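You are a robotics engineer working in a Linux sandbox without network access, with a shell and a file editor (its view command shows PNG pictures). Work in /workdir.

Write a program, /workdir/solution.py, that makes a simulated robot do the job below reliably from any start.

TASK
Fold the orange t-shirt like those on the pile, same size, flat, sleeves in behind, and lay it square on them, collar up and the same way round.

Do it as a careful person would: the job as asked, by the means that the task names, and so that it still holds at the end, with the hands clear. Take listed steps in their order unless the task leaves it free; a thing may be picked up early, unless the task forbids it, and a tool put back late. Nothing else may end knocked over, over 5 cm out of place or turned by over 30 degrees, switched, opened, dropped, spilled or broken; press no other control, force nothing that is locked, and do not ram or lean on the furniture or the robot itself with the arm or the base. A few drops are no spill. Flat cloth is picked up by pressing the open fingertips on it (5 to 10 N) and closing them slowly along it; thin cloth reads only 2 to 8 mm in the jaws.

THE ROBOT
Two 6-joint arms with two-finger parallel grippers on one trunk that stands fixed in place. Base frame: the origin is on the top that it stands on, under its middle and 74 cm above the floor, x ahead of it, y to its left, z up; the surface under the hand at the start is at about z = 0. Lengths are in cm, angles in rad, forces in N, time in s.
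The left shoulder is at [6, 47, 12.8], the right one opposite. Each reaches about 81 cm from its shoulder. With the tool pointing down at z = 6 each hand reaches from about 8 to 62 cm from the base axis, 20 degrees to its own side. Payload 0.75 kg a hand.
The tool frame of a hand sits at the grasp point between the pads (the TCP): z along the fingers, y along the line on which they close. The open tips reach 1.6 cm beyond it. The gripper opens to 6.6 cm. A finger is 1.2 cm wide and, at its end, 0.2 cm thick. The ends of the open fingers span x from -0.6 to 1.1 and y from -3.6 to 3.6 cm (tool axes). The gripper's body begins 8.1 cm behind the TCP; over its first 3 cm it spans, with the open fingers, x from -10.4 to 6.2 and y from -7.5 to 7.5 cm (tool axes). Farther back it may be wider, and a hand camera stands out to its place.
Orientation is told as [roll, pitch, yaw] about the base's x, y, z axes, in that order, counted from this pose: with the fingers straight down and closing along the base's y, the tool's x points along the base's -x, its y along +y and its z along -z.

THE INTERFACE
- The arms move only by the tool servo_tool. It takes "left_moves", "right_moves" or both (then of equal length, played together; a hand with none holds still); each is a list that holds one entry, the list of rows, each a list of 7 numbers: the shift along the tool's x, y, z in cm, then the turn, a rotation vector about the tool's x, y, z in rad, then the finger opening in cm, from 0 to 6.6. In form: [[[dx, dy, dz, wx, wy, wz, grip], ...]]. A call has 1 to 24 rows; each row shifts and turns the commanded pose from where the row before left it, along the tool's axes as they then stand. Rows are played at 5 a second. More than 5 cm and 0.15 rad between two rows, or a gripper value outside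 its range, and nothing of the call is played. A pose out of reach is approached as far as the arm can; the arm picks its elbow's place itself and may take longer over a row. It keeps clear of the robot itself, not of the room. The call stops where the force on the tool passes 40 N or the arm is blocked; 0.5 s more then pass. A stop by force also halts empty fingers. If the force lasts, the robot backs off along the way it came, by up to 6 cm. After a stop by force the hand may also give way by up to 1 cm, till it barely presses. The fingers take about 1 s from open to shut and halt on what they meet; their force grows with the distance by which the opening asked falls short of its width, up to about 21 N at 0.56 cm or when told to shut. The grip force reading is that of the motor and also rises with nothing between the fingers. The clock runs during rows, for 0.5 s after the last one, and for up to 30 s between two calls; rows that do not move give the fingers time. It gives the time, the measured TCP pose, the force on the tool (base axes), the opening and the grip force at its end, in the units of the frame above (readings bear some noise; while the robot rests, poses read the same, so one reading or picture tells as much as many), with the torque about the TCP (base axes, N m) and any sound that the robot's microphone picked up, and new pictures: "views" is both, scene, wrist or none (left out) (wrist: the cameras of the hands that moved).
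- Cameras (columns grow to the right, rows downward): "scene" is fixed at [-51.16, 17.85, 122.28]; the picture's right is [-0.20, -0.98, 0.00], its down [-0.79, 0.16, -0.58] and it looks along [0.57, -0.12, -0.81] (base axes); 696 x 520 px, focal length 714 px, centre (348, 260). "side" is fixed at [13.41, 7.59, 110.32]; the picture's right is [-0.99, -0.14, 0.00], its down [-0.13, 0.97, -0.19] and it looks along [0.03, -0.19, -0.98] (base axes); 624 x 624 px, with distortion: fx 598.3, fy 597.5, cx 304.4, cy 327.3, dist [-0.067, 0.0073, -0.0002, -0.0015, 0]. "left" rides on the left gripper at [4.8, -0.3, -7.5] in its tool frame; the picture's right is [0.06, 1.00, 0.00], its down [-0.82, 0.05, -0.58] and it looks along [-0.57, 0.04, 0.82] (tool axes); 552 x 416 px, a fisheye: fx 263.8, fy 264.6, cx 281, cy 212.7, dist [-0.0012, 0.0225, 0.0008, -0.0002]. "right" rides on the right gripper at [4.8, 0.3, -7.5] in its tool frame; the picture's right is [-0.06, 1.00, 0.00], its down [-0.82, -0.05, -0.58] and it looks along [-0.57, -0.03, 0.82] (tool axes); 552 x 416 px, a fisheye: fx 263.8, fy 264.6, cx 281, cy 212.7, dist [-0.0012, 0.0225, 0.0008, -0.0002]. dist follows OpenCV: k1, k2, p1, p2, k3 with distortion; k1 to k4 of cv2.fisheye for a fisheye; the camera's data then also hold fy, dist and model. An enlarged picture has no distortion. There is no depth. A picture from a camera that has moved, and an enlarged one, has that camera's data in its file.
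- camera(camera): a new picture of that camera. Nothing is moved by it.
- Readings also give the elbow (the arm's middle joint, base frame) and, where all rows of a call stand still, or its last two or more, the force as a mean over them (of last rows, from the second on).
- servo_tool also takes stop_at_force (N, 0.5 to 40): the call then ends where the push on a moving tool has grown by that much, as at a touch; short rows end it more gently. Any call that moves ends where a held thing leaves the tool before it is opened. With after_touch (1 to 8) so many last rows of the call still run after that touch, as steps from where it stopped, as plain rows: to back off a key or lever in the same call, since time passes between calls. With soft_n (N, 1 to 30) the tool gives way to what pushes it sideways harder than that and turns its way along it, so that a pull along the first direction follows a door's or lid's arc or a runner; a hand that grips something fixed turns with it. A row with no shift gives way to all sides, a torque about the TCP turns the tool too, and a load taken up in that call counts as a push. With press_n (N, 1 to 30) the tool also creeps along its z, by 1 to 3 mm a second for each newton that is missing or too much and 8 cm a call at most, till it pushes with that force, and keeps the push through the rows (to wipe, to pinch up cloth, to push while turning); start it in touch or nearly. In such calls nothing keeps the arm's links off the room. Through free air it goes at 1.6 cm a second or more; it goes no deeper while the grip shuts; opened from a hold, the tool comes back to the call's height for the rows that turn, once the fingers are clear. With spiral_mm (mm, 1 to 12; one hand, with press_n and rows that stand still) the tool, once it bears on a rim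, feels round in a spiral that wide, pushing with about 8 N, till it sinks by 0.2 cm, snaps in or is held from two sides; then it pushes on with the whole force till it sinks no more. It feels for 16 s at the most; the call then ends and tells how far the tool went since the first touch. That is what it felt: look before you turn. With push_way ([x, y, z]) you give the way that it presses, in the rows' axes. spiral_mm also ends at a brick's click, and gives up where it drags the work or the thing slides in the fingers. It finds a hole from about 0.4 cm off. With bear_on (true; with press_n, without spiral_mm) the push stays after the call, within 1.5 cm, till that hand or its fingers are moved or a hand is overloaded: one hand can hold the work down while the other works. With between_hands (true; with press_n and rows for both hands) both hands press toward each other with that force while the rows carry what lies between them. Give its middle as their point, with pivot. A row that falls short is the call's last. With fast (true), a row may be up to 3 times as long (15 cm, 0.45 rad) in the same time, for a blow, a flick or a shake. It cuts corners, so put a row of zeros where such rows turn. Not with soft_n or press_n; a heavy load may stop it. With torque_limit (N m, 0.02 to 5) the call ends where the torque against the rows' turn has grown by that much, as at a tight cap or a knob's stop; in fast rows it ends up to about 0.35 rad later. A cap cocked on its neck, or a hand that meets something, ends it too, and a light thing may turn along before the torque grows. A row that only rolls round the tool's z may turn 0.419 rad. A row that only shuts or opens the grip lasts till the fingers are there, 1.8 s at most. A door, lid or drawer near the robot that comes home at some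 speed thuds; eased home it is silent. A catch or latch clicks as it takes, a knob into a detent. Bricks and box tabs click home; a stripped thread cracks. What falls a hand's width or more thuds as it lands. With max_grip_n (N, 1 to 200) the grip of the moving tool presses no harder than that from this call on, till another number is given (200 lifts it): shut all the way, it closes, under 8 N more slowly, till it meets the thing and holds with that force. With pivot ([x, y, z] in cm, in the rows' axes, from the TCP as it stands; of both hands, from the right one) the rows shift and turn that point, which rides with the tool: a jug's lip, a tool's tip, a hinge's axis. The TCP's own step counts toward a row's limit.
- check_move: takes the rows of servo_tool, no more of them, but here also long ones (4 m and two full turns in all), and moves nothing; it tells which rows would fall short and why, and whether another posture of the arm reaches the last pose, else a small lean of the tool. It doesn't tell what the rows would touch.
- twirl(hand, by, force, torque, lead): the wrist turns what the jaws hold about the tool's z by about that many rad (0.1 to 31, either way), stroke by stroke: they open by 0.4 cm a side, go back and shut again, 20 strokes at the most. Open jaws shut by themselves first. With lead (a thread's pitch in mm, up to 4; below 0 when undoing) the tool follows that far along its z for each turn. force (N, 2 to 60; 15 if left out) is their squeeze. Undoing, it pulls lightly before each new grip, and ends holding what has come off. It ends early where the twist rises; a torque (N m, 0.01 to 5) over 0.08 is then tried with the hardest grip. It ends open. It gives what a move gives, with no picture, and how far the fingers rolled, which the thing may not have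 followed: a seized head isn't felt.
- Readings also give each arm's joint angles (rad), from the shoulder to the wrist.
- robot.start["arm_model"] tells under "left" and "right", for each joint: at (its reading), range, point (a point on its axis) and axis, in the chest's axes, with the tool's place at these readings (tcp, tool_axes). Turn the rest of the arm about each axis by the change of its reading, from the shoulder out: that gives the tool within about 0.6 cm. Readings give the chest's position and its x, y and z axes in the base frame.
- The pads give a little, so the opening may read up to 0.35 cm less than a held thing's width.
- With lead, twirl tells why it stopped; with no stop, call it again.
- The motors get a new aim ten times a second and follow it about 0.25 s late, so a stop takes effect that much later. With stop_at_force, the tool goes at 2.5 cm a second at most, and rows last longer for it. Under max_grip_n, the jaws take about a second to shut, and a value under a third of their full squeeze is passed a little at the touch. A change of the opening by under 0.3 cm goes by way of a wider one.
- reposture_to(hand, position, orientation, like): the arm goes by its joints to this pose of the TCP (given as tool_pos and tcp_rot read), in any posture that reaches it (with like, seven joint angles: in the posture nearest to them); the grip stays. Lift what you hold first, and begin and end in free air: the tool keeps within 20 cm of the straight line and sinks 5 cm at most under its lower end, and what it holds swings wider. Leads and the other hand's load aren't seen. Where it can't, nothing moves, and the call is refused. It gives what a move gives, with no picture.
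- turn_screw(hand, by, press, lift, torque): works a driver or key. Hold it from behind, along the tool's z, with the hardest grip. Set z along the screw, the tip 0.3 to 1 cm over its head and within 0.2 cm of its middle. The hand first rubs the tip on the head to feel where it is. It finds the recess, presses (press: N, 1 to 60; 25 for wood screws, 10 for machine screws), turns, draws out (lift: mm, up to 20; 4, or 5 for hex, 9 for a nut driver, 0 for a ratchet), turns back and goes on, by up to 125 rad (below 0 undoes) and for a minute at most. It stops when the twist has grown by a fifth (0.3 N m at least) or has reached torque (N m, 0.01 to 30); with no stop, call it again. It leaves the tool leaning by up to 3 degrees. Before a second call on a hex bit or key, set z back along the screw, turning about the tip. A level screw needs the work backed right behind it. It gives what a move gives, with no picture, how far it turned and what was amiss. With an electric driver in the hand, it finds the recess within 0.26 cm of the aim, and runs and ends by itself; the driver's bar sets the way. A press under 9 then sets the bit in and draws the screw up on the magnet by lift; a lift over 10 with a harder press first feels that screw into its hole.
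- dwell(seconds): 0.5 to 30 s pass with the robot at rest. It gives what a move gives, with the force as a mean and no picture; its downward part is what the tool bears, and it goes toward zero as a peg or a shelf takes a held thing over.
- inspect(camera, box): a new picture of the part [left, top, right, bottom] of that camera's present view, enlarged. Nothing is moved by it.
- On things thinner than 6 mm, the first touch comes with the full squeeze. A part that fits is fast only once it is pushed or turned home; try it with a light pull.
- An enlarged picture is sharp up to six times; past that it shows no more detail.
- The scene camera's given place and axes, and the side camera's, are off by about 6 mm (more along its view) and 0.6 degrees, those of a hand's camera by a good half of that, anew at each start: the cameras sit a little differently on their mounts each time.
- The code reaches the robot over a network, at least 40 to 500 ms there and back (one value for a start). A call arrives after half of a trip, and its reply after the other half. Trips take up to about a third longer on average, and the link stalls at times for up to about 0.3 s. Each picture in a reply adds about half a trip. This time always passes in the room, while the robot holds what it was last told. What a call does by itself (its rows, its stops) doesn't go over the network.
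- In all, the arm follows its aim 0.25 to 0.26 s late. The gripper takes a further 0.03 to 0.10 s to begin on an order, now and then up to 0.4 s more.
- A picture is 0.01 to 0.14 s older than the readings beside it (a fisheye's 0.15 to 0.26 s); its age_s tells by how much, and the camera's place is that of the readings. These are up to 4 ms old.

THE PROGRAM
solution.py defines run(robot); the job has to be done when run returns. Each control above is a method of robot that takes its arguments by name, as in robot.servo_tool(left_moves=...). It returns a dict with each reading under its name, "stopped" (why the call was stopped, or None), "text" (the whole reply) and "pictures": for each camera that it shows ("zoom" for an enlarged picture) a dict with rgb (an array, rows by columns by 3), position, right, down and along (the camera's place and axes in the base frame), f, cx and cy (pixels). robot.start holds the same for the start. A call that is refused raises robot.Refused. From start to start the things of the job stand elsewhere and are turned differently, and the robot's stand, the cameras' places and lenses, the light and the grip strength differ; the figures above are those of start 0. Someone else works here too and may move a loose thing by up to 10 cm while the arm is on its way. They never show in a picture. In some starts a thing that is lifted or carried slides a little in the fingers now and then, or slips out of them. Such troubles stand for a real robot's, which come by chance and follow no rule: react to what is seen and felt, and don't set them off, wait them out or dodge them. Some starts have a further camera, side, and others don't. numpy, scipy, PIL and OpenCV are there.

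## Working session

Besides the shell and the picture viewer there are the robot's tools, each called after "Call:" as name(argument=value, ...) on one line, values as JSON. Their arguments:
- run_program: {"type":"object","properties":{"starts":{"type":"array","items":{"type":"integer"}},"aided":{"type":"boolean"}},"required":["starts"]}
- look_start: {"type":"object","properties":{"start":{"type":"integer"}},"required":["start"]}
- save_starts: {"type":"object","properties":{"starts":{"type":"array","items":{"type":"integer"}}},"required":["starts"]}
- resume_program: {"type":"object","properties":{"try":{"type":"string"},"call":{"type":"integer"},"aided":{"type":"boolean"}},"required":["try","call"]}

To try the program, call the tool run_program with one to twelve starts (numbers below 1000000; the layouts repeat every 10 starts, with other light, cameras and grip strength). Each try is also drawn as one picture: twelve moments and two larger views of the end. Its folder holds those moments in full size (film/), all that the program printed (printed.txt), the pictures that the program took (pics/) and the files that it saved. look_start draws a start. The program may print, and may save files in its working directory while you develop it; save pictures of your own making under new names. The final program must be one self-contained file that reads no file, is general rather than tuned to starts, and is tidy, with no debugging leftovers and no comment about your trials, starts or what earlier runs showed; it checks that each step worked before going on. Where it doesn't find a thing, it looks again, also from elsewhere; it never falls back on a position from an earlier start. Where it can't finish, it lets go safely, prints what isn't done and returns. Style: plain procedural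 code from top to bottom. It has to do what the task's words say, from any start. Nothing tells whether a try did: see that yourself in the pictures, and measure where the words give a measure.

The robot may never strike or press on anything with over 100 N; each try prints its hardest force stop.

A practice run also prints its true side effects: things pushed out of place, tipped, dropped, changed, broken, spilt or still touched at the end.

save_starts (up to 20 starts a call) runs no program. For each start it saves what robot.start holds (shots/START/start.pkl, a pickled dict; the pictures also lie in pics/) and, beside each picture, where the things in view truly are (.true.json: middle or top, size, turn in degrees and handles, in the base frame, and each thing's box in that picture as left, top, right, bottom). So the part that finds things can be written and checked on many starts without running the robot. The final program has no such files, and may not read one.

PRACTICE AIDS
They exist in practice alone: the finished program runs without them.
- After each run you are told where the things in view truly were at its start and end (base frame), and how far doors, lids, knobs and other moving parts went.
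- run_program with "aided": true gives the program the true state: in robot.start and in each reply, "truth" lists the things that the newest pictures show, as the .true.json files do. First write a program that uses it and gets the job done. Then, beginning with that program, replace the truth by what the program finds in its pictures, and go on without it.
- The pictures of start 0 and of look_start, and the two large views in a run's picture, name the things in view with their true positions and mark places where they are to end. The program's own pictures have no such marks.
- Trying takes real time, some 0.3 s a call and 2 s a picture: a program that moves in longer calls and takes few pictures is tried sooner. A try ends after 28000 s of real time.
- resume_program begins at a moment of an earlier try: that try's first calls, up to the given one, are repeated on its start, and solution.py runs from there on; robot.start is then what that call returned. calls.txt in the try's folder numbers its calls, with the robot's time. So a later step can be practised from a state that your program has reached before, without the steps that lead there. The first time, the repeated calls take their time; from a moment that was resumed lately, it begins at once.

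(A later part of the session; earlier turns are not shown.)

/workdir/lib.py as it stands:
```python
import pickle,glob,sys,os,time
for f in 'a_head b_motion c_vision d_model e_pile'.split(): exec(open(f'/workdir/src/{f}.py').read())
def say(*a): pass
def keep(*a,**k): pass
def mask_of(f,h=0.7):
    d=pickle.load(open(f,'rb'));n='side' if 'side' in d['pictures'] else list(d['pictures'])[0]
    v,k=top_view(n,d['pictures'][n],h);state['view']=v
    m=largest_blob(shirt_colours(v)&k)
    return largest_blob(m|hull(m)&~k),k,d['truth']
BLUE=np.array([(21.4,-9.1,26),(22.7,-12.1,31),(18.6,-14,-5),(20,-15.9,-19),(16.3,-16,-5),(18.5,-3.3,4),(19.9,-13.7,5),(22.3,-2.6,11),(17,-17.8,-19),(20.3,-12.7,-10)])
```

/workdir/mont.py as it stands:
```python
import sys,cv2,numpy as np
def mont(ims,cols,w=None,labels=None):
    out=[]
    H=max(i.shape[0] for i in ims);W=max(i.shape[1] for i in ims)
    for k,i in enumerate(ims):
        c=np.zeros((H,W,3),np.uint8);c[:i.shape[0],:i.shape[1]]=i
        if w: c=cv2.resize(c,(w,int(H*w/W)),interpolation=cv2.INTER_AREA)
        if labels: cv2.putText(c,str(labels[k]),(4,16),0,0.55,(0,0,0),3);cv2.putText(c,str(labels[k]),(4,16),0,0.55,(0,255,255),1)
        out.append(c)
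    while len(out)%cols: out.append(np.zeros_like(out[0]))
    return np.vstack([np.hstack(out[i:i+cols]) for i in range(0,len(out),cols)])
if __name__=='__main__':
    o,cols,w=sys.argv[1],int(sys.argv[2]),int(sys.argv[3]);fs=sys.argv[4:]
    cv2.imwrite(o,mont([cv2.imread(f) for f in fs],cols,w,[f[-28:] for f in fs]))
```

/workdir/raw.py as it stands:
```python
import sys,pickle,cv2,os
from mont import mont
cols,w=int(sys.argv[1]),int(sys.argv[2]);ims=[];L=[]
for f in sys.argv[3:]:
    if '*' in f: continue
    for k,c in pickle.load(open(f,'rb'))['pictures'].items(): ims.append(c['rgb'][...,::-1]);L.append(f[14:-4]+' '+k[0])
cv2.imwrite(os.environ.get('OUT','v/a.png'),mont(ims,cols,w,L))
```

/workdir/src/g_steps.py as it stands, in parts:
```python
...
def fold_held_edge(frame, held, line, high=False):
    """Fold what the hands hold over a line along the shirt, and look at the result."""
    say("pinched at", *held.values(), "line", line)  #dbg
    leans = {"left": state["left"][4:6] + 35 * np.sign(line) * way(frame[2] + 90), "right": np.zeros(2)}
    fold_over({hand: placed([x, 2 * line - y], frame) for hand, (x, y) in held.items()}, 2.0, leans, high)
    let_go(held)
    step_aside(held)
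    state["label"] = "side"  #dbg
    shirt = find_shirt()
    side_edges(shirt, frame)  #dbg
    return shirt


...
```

Call:
run_program(starts=[0,1,2,3,4,5,6,7,8,9,22,23], aided=true)

```text
start 0: the program ran to its end; ended at 163 s after 76 calls; force stops 0; side effects: none; picture: runs/013_start0/film.png
truly, at the start (base frame, cm): orange t-shirt middle [11.1, 21.4, 2.6], its own corners (two of the hem, then the upper outer ends) [[12.9, 20.7, 0.1], [9.5, 26.5, 0.1], [7.3, 30.1, 0.5], [17.8, 14.1, 0.1]], the middle of its top edge [11.1, 32.9, 0.1], 24% lying open; wool dryer ball middle [51.4, -43.0, 3.3], turned -94.0 degrees
truly, at the end (base frame, cm): orange t-shirt middle [30.7, 21.6, 0.9], its own corners (two of the hem, then the upper outer ends) [[48.3, 16.3, 2.2], [47.9, 6.3, 2.9], [22.3, 25.1, 1.7], [23.2, 29.3, 3.7]], the middle of its top edge [12.7, 29.3, 0.2], 49% lying open; folded teal t-shirt middle [22.1, -8.6, 1.0], turned -66.0 degrees; folded blue t-shirt middle [21.4, -9.1, 3.1], turned -64.0 degrees; shirt basket middle [25.4, 72.0, 3.8], turned 0.0 degrees

start 1: the program ran to its end; ended at 166 s after 64 calls; force stops 0; side effects: none; picture: runs/013_start1/film.png
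truly, at the start (base frame, cm): orange t-shirt middle [11.1, 21.4, 2.6], its own corners (two of the hem, then the upper outer ends) [[12.9, 20.7, 0.1], [9.5, 26.5, 0.1], [7.3, 30.1, 0.5], [17.8, 14.1, 0.1]], the middle of its top edge [11.1, 32.9, 0.1], 24% lying open; wool dryer ball middle [51.4, -43.0, 3.3], turned -94.0 degrees; folded blue t-shirt middle [22.7, -12.1, 3.1], turned -59.0 degrees; folded teal t-shirt middle [23.3, -11.6, 1.0], turned -62.0 degrees
truly, at the end (base frame, cm): orange t-shirt middle [30.6, 16.8, 1.1], its own corners (two of the hem, then the upper outer ends) [[46.8, 12.2, 1.6], [47.2, 4.6, 1.6], [20.8, 17.7, 1.9], [21.6, 22.1, 3.7]], the middle of its top edge [13.0, 23.3, 0.2], 43% lying open; shirt basket middle [25.4, 72.0, 3.8], turned 0.0 degrees; wool dryer ball middle [51.4, -43.0, 3.3], turned -94.0 degrees; folded blue t-shirt middle [22.7, -12.1, 3.1], turned -59.0 degrees; wool dryer ball middle [50.4, 73.0, 3.3], turned -93.0 degrees; folded teal t-shirt middle [23.3, -11.6, 1.0], turned -62.0 degrees

start 2: the program ran to its end; ended at 208 s after 87 calls; force stops 0; side effects: none; picture: runs/013_start2/film.png
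truly, at the start (base frame, cm): orange t-shirt middle [11.1, 21.4, 2.6], its own corners (two of the hem, then the upper outer ends) [[12.9, 20.7, 0.1], [9.5, 26.5, 0.1], [7.3, 30.1, 0.5], [17.8, 14.1, 0.1]], the middle of its top edge [11.1, 32.9, 0.1], 24% lying open; wool dryer ball middle [51.4, -43.0, 3.3], turned -94.0 degrees; shirt basket middle [25.4, 72.0, 3.8], turned 0.0 degrees; folded blue t-shirt middle [18.6, -14.0, 3.1], turned -95.0 degrees; folded teal t-shirt middle [19.6, -14.2, 1.0], turned -98.0 degrees; wool dryer ball middle [50.4, 73.0, 3.3], turned -93.0 degrees
truly, at the end (base frame, cm): orange t-shirt middle [29.0, 15.6, 1.0], its own corners (two of the hem, then the upper outer ends) [[45.3, 9.3, 1.9], [46.1, 1.6, 2.6], [20.1, 16.4, 1.4], [21.2, 25.5, 2.4]], the middle of its top edge [12.7, 24.4, 0.2], 47% lying open; shirt basket middle [25.4, 72.0, 3.8], turned 0.0 degrees; wool dryer ball middle [51.4, -43.0, 3.3], turned -94.0 degrees; folded blue t-shirt middle [18.6, -14.0, 3.1], turned -95.0 degrees; folded teal t-shirt middle [19.6, -14.2, 1.0], turned -98.0 degrees; wool dryer ball middle [50.4, 73.0, 3.3], turned -93.0 degrees

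start 3: the program ran to its end; ended at 152 s after 65 calls; force stops 0; side effects: kid tee is still touched; picture: runs/013_start3/film.png
truly, at the start (base frame, cm): orange t-shirt middle [11.1, 21.4, 2.6], its own corners (two of the hem, then the upper outer ends) [[12.9, 20.7, 0.1], [9.5, 26.5, 0.1], [7.3, 30.1, 0.5], [17.8, 14.1, 0.1]], the middle of its top edge [11.1, 32.9, 0.1], 24% lying open; wool dryer ball middle [51.4, -43.0, 3.3], turned -94.0 degrees; folded blue t-shirt middle [20.0, -15.9, 3.1], turned -109.0 degrees; folded teal t-shirt middle [20.9, -15.7, 1.0], turned -111.0 degrees; shirt basket middle [25.4, 72.0, 3.8], turned 0.0 degrees
truly, at the end (base frame, cm): orange t-shirt middle [30.4, 14.4, 1.0], its own corners (two of the hem, then the upper outer ends) [[45.5, 4.3, 1.5], [46.2, -1.6, 2.2], [25.8, 17.9, 1.7], [24.8, 22.9, 3.1]], the middle of its top edge [13.8, 24.3, 0.2], 46% lying open; folded teal t-shirt middle [20.9, -15.7, 1.0], turned -111.0 degrees; folded blue t-shirt middle [20.0, -15.9, 3.1], turned -109.0 degrees; shirt basket middle [25.4, 72.0, 3.8], turned 0.0 degrees

start 4: the program ran to its end; ended at 161 s after 69 calls; force stops 1, the hardest at 40 N; side effects: kid tee is still touched; picture: runs/013_start4/film.png
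truly, at the start (base frame, cm): orange t-shirt middle [11.1, 21.4, 2.6], its own corners (two of the hem, then the upper outer ends) [[12.9, 20.7, 0.1], [9.5, 26.5, 0.1], [7.3, 30.1, 0.5], [17.8, 14.1, 0.1]], the middle of its top edge [11.1, 32.9, 0.1], 24% lying open; wool dryer ball middle [51.4, -43.0, 3.3], turned -94.0 degrees; shirt basket middle [25.4, 72.0, 3.8], turned 0.0 degrees; wool dryer ball middle [50.4, 73.0, 3.3], turned -93.0 degrees; folded blue t-shirt middle [16.3, -16.0, 3.1], turned -95.0 degrees; folded teal t-shirt middle [17.3, -16.2, 1.0], turned -98.0 degrees
truly, at the end (base frame, cm): orange t-shirt middle [41.1, 40.1, 2.5], its own corners (two of the hem, then the upper outer ends) [[62.3, 39.5, 10.3], [44.6, 58.7, 0.2], [34.5, 37.5, 1.2], [30.7, 33.2, 1.1]], the middle of its top edge [26.0, 32.1, 0.2], 36% lying open; wool dryer ball middle [51.4, -43.0, 3.3], turned -94.0 degrees; wool dryer ball middle [50.4, 73.0, 3.3], turned -93.0 degrees; folded blue t-shirt middle [16.3, -16.0, 3.1], turned -95.0 degrees; folded teal t-shirt middle [17.3, -16.2, 1.0], turned -98.0 degrees

start 5: the program ran to its end; ended at 155 s after 65 calls; force stops 0; side effects: none; picture: runs/013_start5/film.png
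truly, at the start (base frame, cm): orange t-shirt middle [11.1, 21.4, 2.6], its own corners (two of the hem, then the upper outer ends) [[12.9, 20.7, 0.1], [9.5, 26.5, 0.1], [7.3, 30.1, 0.5], [17.8, 14.1, 0.1]], the middle of its top edge [11.1, 32.9, 0.1], 24% lying open; wool dryer ball middle [51.4, -43.0, 3.3], turned -94.0 degrees; shirt basket middle [25.4, 72.0, 3.8], turned 0.0 degrees; wool dryer ball middle [50.4, 73.0, 3.3], turned -93.0 degrees
truly, at the end (base frame, cm): orange t-shirt middle [31.8, 18.2, 1.1], its own corners (two of the hem, then the upper outer ends) [[48.3, 13.5, 2.7], [49.9, 7.1, 1.0], [25.3, 18.4, 1.8], [20.0, 19.5, 4.3]], the middle of its top edge [13.6, 22.9, 0.2], 45% lying open; shirt basket middle [25.4, 72.0, 3.8], turned 0.0 degrees; wool dryer ball middle [51.4, -43.0, 3.3], turned -94.0 degrees; wool dryer ball middle [50.4, 73.0, 3.3], turned -93.0 degrees; folded blue t-shirt middle [18.9, -3.3, 3.1], turned -85.0 degrees

start 6: the program ran to its end; ended at 173 s after 67 calls; force stops 0; side effects: none; picture: runs/013_start6/film.png
truly, at the start (base frame, cm): orange t-shirt middle [11.1, 21.4, 2.6], its own corners (two of the hem, then the upper outer ends) [[12.9, 20.7, 0.1], [9.5, 26.5, 0.1], [7.3, 30.1, 0.5], [17.8, 14.1, 0.1]], the middle of its top edge [11.1, 32.9, 0.1], 24% lying open; wool dryer ball middle [51.4, -43.0, 3.3], turned -94.0 degrees; folded blue t-shirt middle [19.9, -13.7, 3.1], turned -85.0 degrees; folded teal t-shirt middle [21.2, -12.9, 1.0], turned -88.0 degrees
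truly, at the end (base frame, cm): orange t-shirt middle [30.5, 17.0, 1.0], its own corners (two of the hem, then the upper outer ends) [[46.2, 7.9, 2.5], [46.7, 4.4, 0.7], [25.0, 17.3, 2.8], [26.6, 27.3, 2.0]], the middle of its top edge [13.6, 26.4, 0.2], 46% lying open; folded teal t-shirt middle [21.2, -12.9, 1.0], turned -88.0 degrees; folded blue t-shirt middle [19.9, -13.7, 3.1], turned -85.0 degrees; shirt basket middle [25.4, 72.0, 3.8], turned 0.0 degrees

start 7: the program ran to its end; ended at 203 s after 85 calls; force stops 0; side effects: none; picture: runs/013_start7/film.png
truly, at the start (base frame, cm): orange t-shirt middle [11.1, 21.4, 2.6], its own corners (two of the hem, then the upper outer ends) [[12.9, 20.7, 0.1], [9.5, 26.5, 0.1], [7.3, 30.1, 0.5], [17.8, 14.1, 0.1]], the middle of its top edge [11.1, 32.9, 0.1], 24% lying open; wool dryer ball middle [51.4, -43.0, 3.3], turned -94.0 degrees; shirt basket middle [25.4, 72.0, 3.8], turned 0.0 degrees; wool dryer ball middle [50.4, 73.0, 3.3], turned -93.0 degrees
truly, at the end (base frame, cm): orange t-shirt middle [29.5, 21.3, 0.9], its own corners (two of the hem, then the upper outer ends) [[47.5, 15.9, 0.9], [49.0, 9.5, 1.9], [20.5, 23.7, 1.5], [18.8, 25.6, 3.6]], the middle of its top edge [11.6, 27.1, 0.2], 47% lying open; shirt basket middle [25.4, 72.0, 3.8], turned 0.0 degrees; wool dryer ball middle [51.4, -43.0, 3.3], turned -94.0 degrees; wool dryer ball middle [50.4, 73.0, 3.3], turned -93.0 degrees; folded blue t-shirt middle [22.3, -2.6, 3.1], turned -79.0 degrees

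start 8: the program ran to its end; ended at 196 s after 84 calls; force stops 0; side effects: kid pile was pushed out of place; picture: runs/013_start8/film.png
truly, at the start (base frame, cm): orange t-shirt middle [11.1, 21.4, 2.6], its own corners (two of the hem, then the upper outer ends) [[12.9, 20.7, 0.1], [9.5, 26.5, 0.1], [7.3, 30.1, 0.5], [17.8, 14.1, 0.1]], the middle of its top edge [11.1, 32.9, 0.1], 24% lying open; wool dryer ball middle [51.4, -43.0, 3.3], turned -94.0 degrees; shirt basket middle [25.4, 72.0, 3.8], turned 0.0 degrees; wool dryer ball middle [50.4, 73.0, 3.3], turned -93.0 degrees; folded blue t-shirt middle [17.0, -17.8, 3.1], turned -109.0 degrees; folded teal t-shirt middle [17.9, -17.6, 1.0], turned -111.0 degrees
truly, at the end (base frame, cm): orange t-shirt middle [15.6, -16.4, 2.6], its own corners (two of the hem, then the upper outer ends) [[24.3, -14.4, 1.4], [20.4, -23.9, 1.8], [15.0, -15.5, 1.2], [12.6, -10.1, 3.4]], the middle of its top edge [25.3, -20.2, 0.8], 24% lying open; shirt basket middle [25.4, 72.0, 3.8], turned 0.0 degrees; wool dryer ball middle [51.4, -43.0, 3.3], turned -94.0 degrees; wool dryer ball middle [50.4, 73.0, 3.3], turned -93.0 degrees; folded teal t-shirt middle [1.8, -15.9, 1.0], turned -79.0 degrees; folded blue t-shirt middle [-1.4, -17.0, 3.1], turned -77.0 degrees

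start 9: the program ran to its end; ended at 239 s after 87 calls; force stops 0; side effects: none; picture: runs/013_start9/film.png
truly, at the start (base frame, cm): orange t-shirt middle [11.1, 21.4, 2.6], its own corners (two of the hem, then the upper outer ends) [[12.9, 20.7, 0.1], [9.5, 26.5, 0.1], [7.3, 30.1, 0.5], [17.8, 14.1, 0.1]], the middle of its top edge [11.1, 32.9, 0.1], 24% lying open; wool dryer ball middle [51.4, -43.0, 3.3], turned -94.0 degrees; folded blue t-shirt middle [20.3, -12.7, 3.1], turned -100.0 degrees; folded teal t-shirt middle [21.3, -12.9, 1.0], turned -103.0 degrees
truly, at the end (base frame, cm): orange t-shirt middle [28.9, 16.8, 0.9], its own corners (two of the hem, then the upper outer ends) [[48.0, 9.9, 1.6], [46.5, 3.6, 1.6], [18.2, 19.2, 1.9], [20.3, 24.1, 3.3]], the middle of its top edge [10.9, 23.6, 0.2], 47% lying open; shirt basket middle [25.4, 72.0, 3.8], turned 0.0 degrees; wool dryer ball middle [51.4, -43.0, 3.3], turned -94.0 degrees; folded blue t-shirt middle [20.3, -12.7, 3.1], turned -100.0 degrees; folded teal t-shirt middle [21.3, -12.9, 1.0], turned -103.0 degrees; wool dryer ball middle [50.4, 73.0, 3.3], turned -93.0 degrees

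start 22: the program ran to its end; ended at 144 s after 62 calls; force stops 0; side effects: none; picture: runs/013_start22/film.png
truly, at the start (base frame, cm): orange t-shirt middle [11.1, 21.4, 2.6], its own corners (two of the hem, then the upper outer ends) [[12.9, 20.7, 0.1], [9.5, 26.5, 0.1], [7.3, 30.1, 0.5], [17.8, 14.1, 0.1]], the middle of its top edge [11.1, 32.9, 0.1], 24% lying open; wool dryer ball middle [51.4, -43.0, 3.3], turned -94.0 degrees; shirt basket middle [25.4, 72.0, 3.8], turned 0.0 degrees; folded blue t-shirt middle [18.6, -14.0, 3.1], turned -95.0 degrees; wool dryer ball middle [50.4, 73.0, 3.3], turned -93.0 degrees; folded teal t-shirt middle [19.6, -14.2, 1.0], turned -98.0 degrees
truly, at the end (base frame, cm): orange t-shirt middle [31.3, 12.9, 1.1], its own corners (two of the hem, then the upper outer ends) [[45.8, 4.1, 2.7], [47.6, -1.6, 1.6], [22.1, 16.6, 1.9], [24.4, 20.0, 4.3]], the middle of its top edge [14.9, 22.2, 0.2], 45% lying open; shirt basket middle [25.4, 72.0, 3.8], turned 0.0 degrees; wool dryer ball middle [51.4, -43.0, 3.3], turned -94.0 degrees; folded blue t-shirt middle [18.6, -14.0, 3.1], turned -95.0 degrees; folded teal t-shirt middle [19.6, -14.2, 1.0], turned -98.0 degrees; wool dryer ball middle [50.4, 73.0, 3.3], turned -93.0 degrees

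start 23: the program ran to its end; ended at 126 s after 45 calls; force stops 1, the hardest at 48 N; side effects: kid pile is still touched; kid tee is still touched; picture: runs/013_start23/film.png
truly, at the start (base frame, cm): orange t-shirt middle [11.1, 21.4, 2.6], its own corners (two of the hem, then the upper outer ends) [[12.9, 20.7, 0.1], [9.5, 26.5, 0.1], [7.3, 30.1, 0.5], [17.8, 14.1, 0.1]], the middle of its top edge [11.1, 32.9, 0.1], 24% lying open; wool dryer ball middle [51.4, -43.0, 3.3], turned -94.0 degrees; shirt basket middle [25.4, 72.0, 3.8], turned 0.0 degrees; wool dryer ball middle [50.4, 73.0, 3.3], turned -93.0 degrees; folded blue t-shirt middle [20.0, -15.9, 3.1], turned -109.0 degrees; folded teal t-shirt middle [20.9, -15.7, 1.0], turned -111.0 degrees
truly, at the end (base frame, cm): orange t-shirt middle [30.4, 10.5, 0.5], its own corners (two of the hem, then the upper outer ends) [[55.9, 11.4, 0.2], [38.9, -14.7, 1.8], [11.6, -3.2, 0.1], [32.3, 30.6, 0.1]], the middle of its top edge [13.8, 21.4, 0.2], 91% lying open; folded blue t-shirt middle [19.9, -16.0, 2.8], turned -111.0 degrees; folded teal t-shirt middle [20.9, -15.6, 1.0], turned -113.0 degrees; wool dryer ball middle [51.4, -43.0, 3.3], turned -94.0 degrees
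```

```bash
cd /workdir; for n in 0 1 2 3 4 5 6 7 8 9 22 23; do echo "== $n $(tail -2 runs/013_start$n/log.txt | head -1 | cut -c1-150)"; grep -E '^(pinched at|flat|shifted|  TEXT)' runs/013_start$n/log.txt | cut -c1-110| tr '\n' ';' | sed 's/pinched at//g' ; echo; done; BOX="(-25,25,-24,18)" python sv.py 8 4.5 runs/013_start{0,1,2,5,6,22,7,9}/*_{flat,side}.pkl
```

```text
== 0 <run_path>.Setback: a hand could not reach its place
flat [30.7, 18.9, 151.5] 45.1; [5.8, 18.9] [-20.3, 14.0] line 9.2;shifted [30.5, 18.2, 153.1] 32.6; [7.4, -18.8] line -10.2; [-14.4, -13.5] line -9.7;  TEXT ['stopped in row 4 (left hand): the held thing left the tool; the commanded pose is now the measured on; [-13.9, -14.0] line -9.7;  TEXT ["right hand out of reach, approached as far as the arm can: row 16 (row 16: the arm would meet the rob;  TEXT ["right hand out of reach, approached as far as the arm can: row 1 (row 1: the arm would meet the robot;  TEXT ["right hand out of reach, approached as far as the arm can: row 1 (row 1: the arm would meet the robot;
== 1 <run_path>.Setback: the sides did not fold straight
  TEXT ['stopped in row 3 (right hand): the held thing left the tool; the commanded pose is now the measured o;flat [32.2, 15.7, 156.8] 62.2; [5.7, 17.8] [-18.8, 13.2] line 9.2;shifted [31.7, 14.9, 158.1] 33.2; [8.5, -18.6] line -10.2; [-14.5, -15.6] line -10.2;
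== 2 <run_path>.Setback: the fingers caught no cloth
flat [31.1, 11.8, 146.1] 52.9; [5.7, 17.8] [-19.1, 13.9] line 9.2;shifted [30.5, 11.3, 147.2] 34.9; [10.3, -19.3] line -10.2; [-14.4, -14.7] line -10.2;
== 3 <run_path>.Setback: a hand could not reach its place
flat [30.3, 13.0, 145.0] 39.5; [5.6, 21.0] [-20.1, 14.4] line 9.1;shifted [30.2, 12.5, 145.8] 34.5; [7.1, -17.9] line -10.1; [-14.3, -16.1] line -9.9;  TEXT ["right hand out of reach, approached as far as the arm can: row 3 (row 3: the arm would meet the robot;  TEXT ["right hand out of reach, approached as far as the arm can: row 1 (row 1: the arm would meet the robot;  TEXT ["right hand out of reach, approached as far as the arm can: row 1 (row 1: the arm would meet the robot;
== 4 <run_path>.Setback: stopped in row 14 (left hand): the force on the tool passed its limit at 40 N (the readings are from after the stop); the commande
flat [32.7, 11.3, 142.0] 52.2; [5.8, 18.1] [-19.8, 13.6] line 9.2;shifted [32.6, 10.5, 143.6] 32.2; [8.6, -18.9] line -10.2; [-14.4, -14.0] line -9.4;  TEXT ['stops so far: 1, the hardest at 40 N', 'stopped in row 14 (left hand): the force on the tool passed i;
== 5 <run_path>.Setback: the sides did not fold straight
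flat [32.1, 21.9, 148.9] 69.3; [5.9, 17.8] [-19.2, 14.7] line 9.1;shifted [32.1, 16.4, 161.5] 30.0; [10.4, -21.1] line -10.1; [-14.3, -16.3] line -10.1;
== 6 <run_path>.Setback: a hand could not reach its place
flat [31.3, 15.3, 147.5] 61.0; [6.0, 17.5] [-19.9, 14.9] line 9.0;shifted [30.7, 14.4, 149.1] 38.5; [7.6, -17.0] line -10.0; [-14.2, -15.0] line -9.3;  TEXT ["right hand out of reach, approached as far as the arm can: row 1 (row 1: the arm would meet the robot;  TEXT ["right hand out of reach, approached as far as the arm can: row 1 (row 1: the arm would meet the robot;  TEXT ["right hand out of reach, approached as far as the arm can: row 1 (row 1: the arm would meet the robot;
== 7 <run_path>.Setback: the fingers caught no cloth
flat [32.6, 25.7, 149.0] 59.6; [6.0, 18.0] [-19.5, 15.7] line 9.1;shifted [31.8, 18.3, 157.3] 44.6; [8.6, -19.7] line -10.1; [-14.4, -15.1] line -10.1;
== 8 #25 zend [[24.3, -14.4, 1.4], [20.4, -23.9, 1.8], [15.0, -15.5, 1.2], [12.6, -10.1, 3.4]] [25.3, -20.2, 0.8] 7.4
flat [31.2, 9.7, 147.0] 60.6; [6.0, 18.6] [-18.0, 12.9] line 9.1;shifted [31.1, 9.6, 146.6] 31.1; [10.1, -20.5] line -9.7; [-14.3, -13.0] line -9.5; [19.3, -7.7] [19.1, 4.7] crease -1.4;
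== 9 <run_path>.Setback: the fingers caught no cloth
flat [30.7, 14.3, 150.3] 67.7; [5.8, 17.7] [-19.4, 14.2] line 9.0;shifted [30.5, 13.6, 151.8] 32.5; [7.3, -18.2] line -10.0; [-14.4, -13.3] line -10.0;  TEXT ['the right forearm leant on something, up to 17 N'];  TEXT ['the right forearm leant on something, up to 7 N'];  TEXT ['the right forearm leant on something, up to 17 N'];  TEXT ['the right forearm leant on something, up to 10 N'];  TEXT ['the right forearm leant on something, up to 21 N'];  TEXT ['the right forearm leant on something, up to 9 N'];
== 22 <run_path>.Setback: the sides did not fold straight
flat [32.3, 11.2, 146.5] 61.7; [5.5, 16.9] [-19.2, 14.0] line 9.1;shifted [31.7, 10.7, 147.6] 33.7; [8.6, -19.5] line -10.1; [-14.5, -15.9] line -10.0;
== 23 <run_path>.Setback: stopped in row 3 (left hand): the force on the tool passed its limit at 48 N (the readings are from after the stop); the commanded
flat [31.1, 9.9, 147.5] 51.7;  TEXT ['stops so far: 1, the hardest at 48 N', 'stopped in row 3 (left hand): the force on the tool passed it;
```

View /workdir/v/a.png

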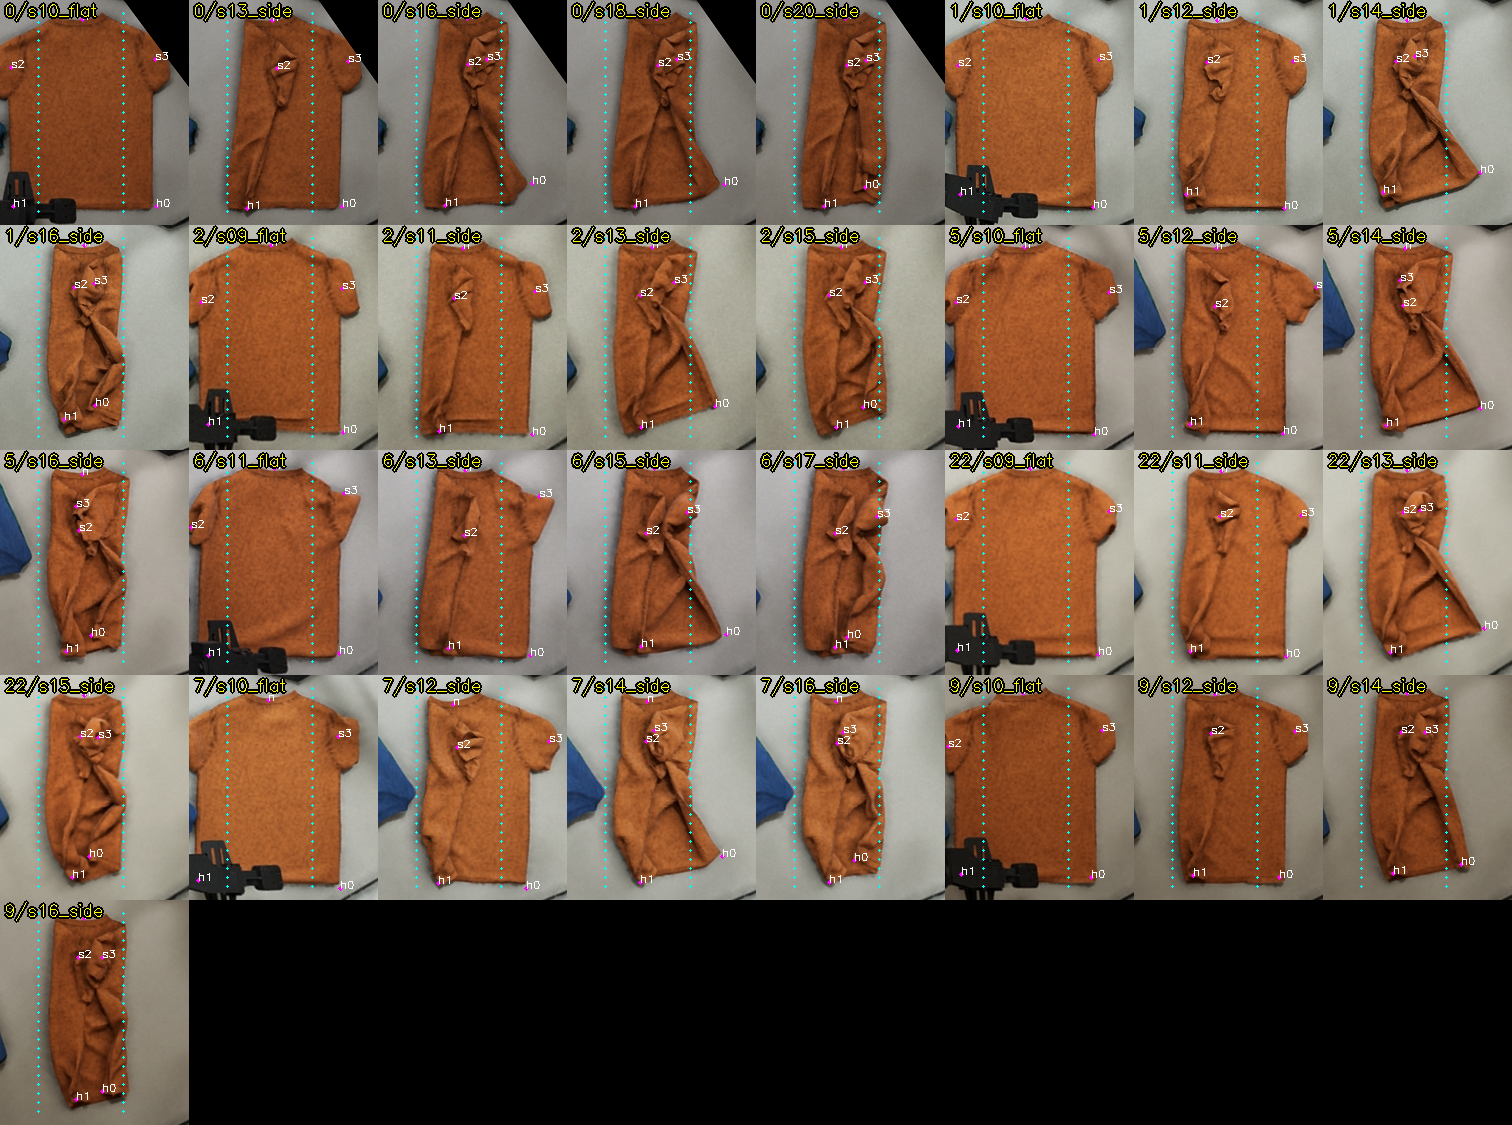

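```bash
cd /workdir && grep -v -E '^  File|^    ' runs/013_start4/log.txt | tail -12 | cut -c1-150;  grep -v -E '^  File|^    ' runs/013_start23/log.txt | tail -9 | cut -c1-150; grep -A50 zstrip runs/013_start8/log.txt | cut -c1-150; grep -A12 zstrip runs/013_start9/log.txt | cut -c1-150;grep -A8 zstrip runs/013_start{0,3}/log.txt | cut -c1-190; python mont.py v/a.png 3 500 runs/013_start4/film/1[01]*.png runs/013_start23/film/11*.png runs/013_start8/film/1[01]*.png runs/013_start3/film/11*.png; OUT=v/b.png python raw.py 4 375 runs/013_start8/*_{zstrip,zhalf,entry_end,zend}.pkl; python -c "
import cv2,numpy as np
cv2.imwrite('v/a.png',np.vstack([cv2.imread('v/%s.png'%k) for k in 'ab']))"
```

```text
  [1439s 148.8] l [51.4, 14.4, -0.6, -36.4, 17.3, -12.7, 0.0] err [0.4, -0.7, 1.0] F [-3.9, 0.9, 11.6] gap 0.2
pinched at [-14.4, -14.0] line -9.4
  [1465s 151.4] l [46.4, 6.3, 2.0, -36.4, 38.1, 15.4, 0.0] err [0.0, -0.3, -0.1] F [0.0, -0.9, 3.7] gap 0.2
  [1486s 153.8] l [43.1, 4.9, 12.0, -36.4, 38.1, 15.4, 3.5] err [0.0, 0.6, -2.2] F [0.7, -1.5, -3.7] gap 3.5
  [1512s 156.9] l [27.0, 54.0, 26.0, 18.4, 0.0, 0.0, 3.5] err [-0.1, 0.1, -0.4] F [-4.7, -0.9, -4.0] gap 3.5
#18 side [[30.1, 54.2, 23.9], [31.7, 61.1, 0.4], [25.4, 37.8, 1.8], [18.7, 40.7, 3.5]] [20.9, 28.5, 0.2] 25.8
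profile [-6.5, -6.5, -6.5, -6.5, -6.5, -6.5, -6.5, -6.5, -6.5, -6.5, -6.5] [-42.4, -42.4, -42.4, -42.4, -42.4, -42.4, -42.4, -42.4, -42.4, -42.4, -42.
  TEXT ['stops so far: 1, the hardest at 40 N', 'stopped in row 14 (left hand): the force on the tool passed its limit at 40 N (the readings are from 
  [1543s 160.6] l [64.2, 38.1, 10.5, -31.1, 65.5, -48.2, 6.3] err [-2.7, 1.2, 0.6] F [-5.7, -0.1, 1.1] gap 5.9
Traceback (most recent call last):
<run_path>.Setback: stopped in row 14 (left hand): the force on the tool passed its limit at 40 N (the readings are from after the stop); the commande

flat [31.1, 9.9, 147.5] 51.7
  [1450s 123.9] l [14.2, -3.2, 4.8, -32.5, 0.0, 0.0, 6.6] err [0.5, 0.0, -0.5] F [-0.1, -1.0, 4.9] gap 6.4
#13 hover [[55.9, 11.4, 0.2], [38.9, -14.7, 1.8], [11.6, -3.2, 0.1], [32.3, 30.6, 0.1]] [13.8, 21.4, 0.2] 2.8
shift left [0.4, 0.6] mismatch 2.1 of 113.3
  TEXT ['stops so far: 1, the hardest at 48 N', 'stopped in row 3 (left hand): the force on the tool passed its limit at 48 N (the readings are from a
  [1464s 125.8] l [15.0, -2.8, -0.1, -32.5, 0.0, 0.0, 4.0] err [-0.4, -1.0, 3.8] F [0.3, 1.2, 4.7] gap 4.1
Traceback (most recent call last):
<run_path>.Setback: stopped in row 3 (left hand): the force on the tool passed its limit at 48 N (the readings are from after the stop); the commanded

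#16 zstrip [[48.4, 4.6, 2.7], [43.3, -6.3, 2.8], [23.9, 16.8, 0.9], [24.9, 16.9, 3.7]] [14.9, 21.0, 0.2] 4.7
profile [7.9, 8.1, 8.3, 8.3, 8.3, 8.1, 7.9, 7.9, 8.1, 8.2, 8.6] [-10.2, -10.0, -9.3, -9.2, -8.2, -8.4, -8.6, -8.7, -8.9, -9.2, -9.3]
  [1432s 150.6] l [17.7, 25.3, 4.9, 57.6, 0.0, 0.0, 6.6] err [0.4, 0.2, -0.5] F [2.0, -0.2, 2.9] gap 6.4
  [1432s 150.6] r [10.7, 15.4, 4.9, 57.6, 17.7, 27.9, 6.6] err [0.2, -0.0, -1.0] F [-0.3, 1.2, 2.7] gap 6.4
#17 hover [[48.4, 4.6, 2.7], [43.3, -6.3, 2.8], [23.9, 16.8, 0.9], [24.9, 16.9, 3.7]] [14.9, 21.0, 0.2] 4.7
shift left [-1.0, -2.0] mismatch 1.4 of 114.2
shift right [-1.8, -0.8] mismatch 1.4 of 117.6
  [1440s 152.0] l [16.9, 25.5, 0.3, 57.6, 0.0, 0.0, 4.0] err [0.8, -0.0, 0.1] F [-1.8, 5.3, 23.7] gap 3.9
  [1440s 152.0] r [9.7, 15.0, -0.3, 57.6, 17.7, 27.9, 4.0] err [0.5, 0.4, 1.0] F [-0.2, -3.0, 12.8] gap 4.0
  [1498s 158.3] l [16.9, 25.5, -0.0, 57.6, 0.0, 0.0, 0.0] err [1.2, -0.6, 0.4] F [1.0, 2.8, 29.3] gap 0.2
  [1498s 158.3] r [9.7, 15.0, -0.2, 57.6, 17.7, 27.9, 0.0] err [1.1, 0.5, 0.9] F [1.2, -3.2, 10.6] gap 0.3
pinched at [19.3, -7.7] [19.1, 4.7] crease -1.4
  [1542s 162.5] l [53.2, 2.6, 2.2, 57.6, 0.0, 0.0, 0.0] err [-0.1, 0.3, -0.7] F [-5.0, 3.8, 2.1] gap 0.2
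  [1542s 162.5] r [45.6, -6.6, 2.2, 57.6, 7.6, 30.7, 0.0] err [0.3, 0.1, 0.3] F [0.6, 1.3, 2.3] gap 0.2
#18 over [[49.3, 3.7, 1.1], [45.0, -4.2, 1.6], [40.0, 4.8, 0.9], [38.4, 9.7, 4.0]] [49.0, -1.4, 2.8] 5.3
  [1565s 164.8] l [51.8, 4.0, 12.0, 57.6, 0.0, 0.0, 3.5] err [0.0, 0.4, -2.9] F [2.9, -2.3, -3.2] gap 3.5
  [1565s 164.8] r [44.9, -9.4, 12.0, 57.6, 7.6, 30.7, 3.5] err [-0.2, -0.3, -1.8] F [0.0, -0.4, -4.3] gap 3.6
  [1569s 168.3] l [27.0, 54.0, 26.0, 18.4, 0.0, 0.0, 3.5] err [0.0, -0.3, -1.0] F [2.1, 0.4, -1.6] gap 3.5
  [1569s 168.3] r [30.0, -38.0, 26.0, 20.6, 0.0, 0.0, 3.5] err [0.2, 0.2, -0.4] F [3.4, 1.3, 0.8] gap 3.6
#19 half [[48.6, 4.5, 1.4], [44.4, -4.1, 1.8], [39.8, 4.9, 0.9], [37.4, 10.4, 3.7]] [50.0, -2.0, 0.2] 5.4
half [41.9, 3.7, -32.7] 21.5 18.6 fill 87.1
#20 zhalf [[48.6, 4.5, 1.4], [44.4, -4.1, 1.8], [39.8, 4.9, 0.9], [37.4, 10.4, 3.7]] [50.0, -2.0, 0.2] 5.4
variant axis 3 sweep 0 pull 4.0
#21 pile [[48.6, 4.5, 1.4], [44.4, -4.1, 1.8], [39.8, 4.9, 0.9], [37.4, 10.4, 3.7]] [50.0, -2.0, 0.2] 5.4
pile [17.0, -16.6, -18.4] 21.7 17.9
  [1583s 173.6] l [37.2, 11.0, 5.5, -122.7, -16.2, -25.2, 6.6] err [0.3, 0.2, -0.3] F [1.3, -0.5, 3.6] gap 6.6
  [1583s 173.6] r [28.7, 2.7, 5.5, 57.3, 16.2, 25.2, 6.6] err [0.5, -0.3, -0.4] F [1.3, 1.5, 2.5] gap 6.6
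#22 hover [[48.6, 4.5, 1.4], [44.4, -4.1, 1.8], [39.8, 4.9, 0.9], [37.5, 10.4, 3.4]] [50.0, -2.0, 0.2] 4.8
shift left [-0.8, -1.6] mismatch 3.2 of 122.0
shift right [-1.6, -0.6] mismatch 2.8 of 119.3
  [1597s 175.0] l [37.1, 11.7, -0.1, -122.7, -16.2, -25.2, 5.0] err [0.8, -0.7, 2.0] F [-2.7, 2.5, 24.8] gap 4.9
  [1597s 175.0] r [28.7, 2.5, -0.2, 57.3, 16.2, 25.2, 5.0] err [0.6, 0.1, 1.1] F [0.2, 0.0, 12.3] gap 5.0
  [1622s 177.2] l [37.1, 11.7, 1.3, -122.7, -16.2, -25.2, 0.0] err [0.7, -0.4, 0.8] F [0.4, 1.1, 14.6] gap 0.7
  [1622s 177.2] r [28.7, 2.5, 0.2, 57.3, 16.2, 25.2, 0.0] err [0.9, -0.0, 0.7] F [0.7, -0.6, 8.3] gap 0.6
held at [-7.7, 5.9] [-8.7, -6.3] -10.7 10.7
  [1677s 182.6] l [33.5, -17.8, 1.5, -108.4, -9.5, -28.5, 0.0] err [1.8, 0.2, 1.1] F [-3.5, 8.1, 13.5] gap 0.6
  [1677s 182.6] r [28.0, -28.0, 1.5, 71.6, 9.5, 28.5, 0.0] err [0.3, -0.0, -0.3] F [5.0, 4.0, -2.2] gap 0.6
#23 entry_end [[46.8, -21.8, 1.7], [42.7, -31.3, 2.0], [38.2, -22.8, 1.0], [34.7, -18.6, 1.2]] [47.7, -27.8, 0.7] 4.3
  [1733s 186.3] l [10.8, -10.2, 5.5, -108.4, -29.1, -30.4, 0.0] err [1.2, 0.0, -1.2] F [5.1, -10.2, 3.8] gap 0.6
  [1733s 186.3] r [5.2, -20.4, 5.5, 71.6, -10.1, 26.6, 0.0] err [0.9, -0.0, -0.1] F [4.4, 1.3, 3.8] gap 0.6
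  [1751s 188.2] l [13.3, -7.5, 12.0, -108.4, -29.1, -30.4, 3.5] err [0.1, 0.4, -2.8] F [0.7, -0.2, -3.3] gap 3.5
  [1751s 188.2] r [6.1, -22.9, 12.0, 71.6, -10.1, 26.6, 3.5] err [0.1, -0.6, -1.3] F [0.1, -0.6, -3.9] gap 3.4
  [1756s 193.8] l [23.6, 38.6, 22.5, -13.3, -7.3, -7.6, 3.5] err [0.2, -0.0, -1.0] F [0.8, -0.3, -3.2] gap 3.5
  [1756s 193.8] r [24.0, -34.2, 22.5, 33.3, -2.5, 6.6, 3.5] err [-0.2, -0.3, -0.7] F [-3.4, -1.8, -5.2] gap 3.4
  [1758s 196.0] l [27.0, 54.0, 26.0, 18.4, 0.0, 0.0, 3.5] err [-0.2, -0.2, -1.0] F [-3.6, -1.5, -3.3] gap 3.5
  [1758s 196.0] r [30.0, -38.0, 26.0, 20.6, 0.0, 0.0, 3.5] err [-0.2, 0.0, -0.4] F [-4.2, -1.3, -5.0] gap 3.4
#24 end [[24.3, -14.4, 1.4], [20.4, -23.9, 1.8], [15.0, -15.5, 1.2], [12.6, -10.1, 3.4]] [25.3, -20.2, 0.8] 7.4
#25 zend [[24.3, -14.4, 1.4], [20.4, -23.9, 1.8], [15.0, -15.5, 1.2], [12.6, -10.1, 3.4]] [25.3, -20.2, 0.8] 7.4
end [-0.3, 0.7] -5.1 19.6 18.8 fill 87.3
#17 zstrip [[48.2, 9.6, 1.6], [47.1, 3.5, 1.6], [19.5, 18.9, 1.9], [22.1, 23.6, 3.4]] [12.4, 24.1, 0.2] 5.0
profile [4.6, 5.7, 6.4, 6.9, 7.2, 7.1, 7.1, 7.0, 6.7, 6.6, 6.4] [-10.7, -10.4, -10.3, -10.2, -10.0, -10.4, -10.1, -9.4, -9.6, -9.8, -10.1]
  [1743s 171.1] l [16.1, 29.8, 4.9, 74.3, 0.0, 0.0, 6.6] err [0.4, -0.2, -0.2] F [1.0, -1.2, 3.4] gap 6.4
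  [1743s 171.1] r [9.8, 18.2, 4.9, 63.8, 14.6, 29.6, 6.6] err [0.5, -0.0, -1.3] F [0.2, 1.8, 2.8] gap 6.6
#18 hover [[48.2, 9.6, 1.6], [47.1, 3.5, 1.6], [19.5, 18.9, 1.9], [22.1, 23.6, 3.4]] [12.4, 24.1, 0.2] 5.0
shift left [-0.2, 0.8] mismatch 2.2 of 113.9
shift right [-0.4, -0.6] mismatch 1.9 of 118.9
  [1747s 173.1] l [15.5, 30.5, 0.4, 74.3, 0.0, 0.0, 4.0] err [0.5, -0.3, -0.0] F [-0.7, 0.5, 10.9] gap 4.0
  [1747s 173.1] r [9.6, 17.0, -0.3, 63.8, 14.6, 29.6, 4.0] err [0.7, 0.2, 1.1] F [-0.2, -10.1, 20.5] gap 3.8
  [1792s 180.0] l [15.5, 30.5, -0.0, 74.3, 0.0, 0.0, 0.0] err [1.2, -0.7, 0.3] F [2.1, 2.5, 17.7] gap 0.3
  [1792s 180.0] r [9.6, 17.0, -0.1, 63.8, 14.6, 29.6, 0.0] err [-0.9, 0.7, 0.8] F [-2.4, 1.5, 10.1] gap 0.0
  [1806s 182.6] l [15.5, 30.5, 12.0, 74.3, 0.0, 0.0, 3.5] err [0.2, 0.3, -0.9] F [0.4, 1.6, -4.4] gap 3.5
  [1806s 182.6] r [8.3, 14.3, 12.0, 63.8, 14.6, 29.6, 3.5] err [0.4, -0.7, -3.6] F [-1.0, 0.0, -4.9] gap 3.5
runs/013_start0/log.txt:#21 zstrip [[48.3, 16.3, 2.2], [47.9, 6.3, 2.9], [22.3, 25.1, 1.7], [23.2, 29.3, 3.7]] [12.7, 29.3, 0.2] 4.1
runs/013_start0/log.txt-profile [7.9, 8.0, 7.7, 7.4, 7.2, 6.7, 6.4, 6.1, 5.7, 5.4, 5.1] [-10.0, -10.4, -11.0, -11.0, -10.8, -10.6, -10.3, -10.2, -10.4, -10.7, -11.0]
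runs/013_start0/log.txt-  TEXT ["right hand out of reach, approached as far as the arm can: row 16 (row 16: the arm would meet the robot's body; short by 1.1 cm and 0.0 rad)"]
runs/013_start0/log.txt-  [1421s 161.2] l [17.1, 35.7, 4.9, 85.7, 0.0, 0.0, 6.6] err [-0.0, 0.1, 0.1] F [1.7, 0.3, 4.0] gap 6.6
runs/013_start0/log.txt-  [1421s 161.2] r [11.0, 23.5, 4.9, 59.9, 25.8, 44.6, 6.6] err [0.8, -0.4, -0.9] F [1.7, -13.7, 3.2] gap 6.6
runs/013_start0/log.txt-  TEXT ["right hand out of reach, approached as far as the arm can: row 1 (row 1: the arm would meet the robot's body; short by 1.3 cm and 0.035 rad)"]
runs/013_start0/log.txt-  [1424s 162.1] l [17.1, 35.7, 4.9, 85.7, 0.0, 0.0, 6.6] err [-0.0, 0.1, 0.0] F [1.0, 0.1, 3.0] gap 6.6
runs/013_start0/log.txt-  [1424s 162.1] r [11.0, 23.5, 4.9, 59.9, 25.8, 44.6, 6.6] err [0.8, -0.4, -0.9] F [2.1, -7.9, 1.9] gap 6.6
runs/013_start0/log.txt-  TEXT ["right hand out of reach, approached as far as the arm can: row 1 (row 1: the arm would meet the robot's body; short by 1.2 cm and 0.035 rad)"]
--
runs/013_start3/log.txt:#16 zstrip [[45.7, 4.4, 1.6], [46.7, -1.6, 2.1], [26.0, 17.6, 1.7], [24.8, 22.5, 3.1]] [13.6, 23.2, 0.2] 5.0
runs/013_start3/log.txt-profile [5.9, 6.4, 6.7, 6.9, 7.1, 7.2, 7.1, 6.9, 6.6, 6.5, 6.4] [-9.7, -9.6, -9.9, -10.3, -10.9, -10.6, -9.4, -9.7, -9.8, -10.0, -10.1]
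runs/013_start3/log.txt-  [1456s 148.6] l [18.1, 29.2, 4.9, 78.4, 0.0, 0.0, 6.6] err [0.6, 0.0, -0.3] F [0.9, -1.0, 2.4] gap 6.6
runs/013_start3/log.txt-  [1456s 148.6] r [10.7, 19.5, 4.9, 56.0, 19.3, 28.6, 6.6] err [0.3, -0.5, -1.5] F [0.5, -6.8, 2.0] gap 6.6
runs/013_start3/log.txt-#17 hover [[45.7, 4.4, 1.6], [46.7, -1.6, 2.1], [26.0, 17.6, 1.7], [24.8, 22.5, 3.1]] [13.6, 23.2, 0.2] 5.0
runs/013_start3/log.txt-shift left [-0.2, -0.4] mismatch 1.8 of 116.1
runs/013_start3/log.txt-shift right [-0.4, 1.8] mismatch 2.0 of 118.9
runs/013_start3/log.txt-  TEXT ["right hand out of reach, approached as far as the arm can: row 3 (row 3: the arm would meet the robot's body; short by 1.0 cm and 0.0 rad)"]
runs/013_start3/log.txt-  [1464s 150.0] l [17.0, 29.6, 0.3, 78.4, 0.0, 0.0, 4.0] err [0.7, -0.1, -0.1] F [0.3, 3.4, 17.7] gap 4.0
```

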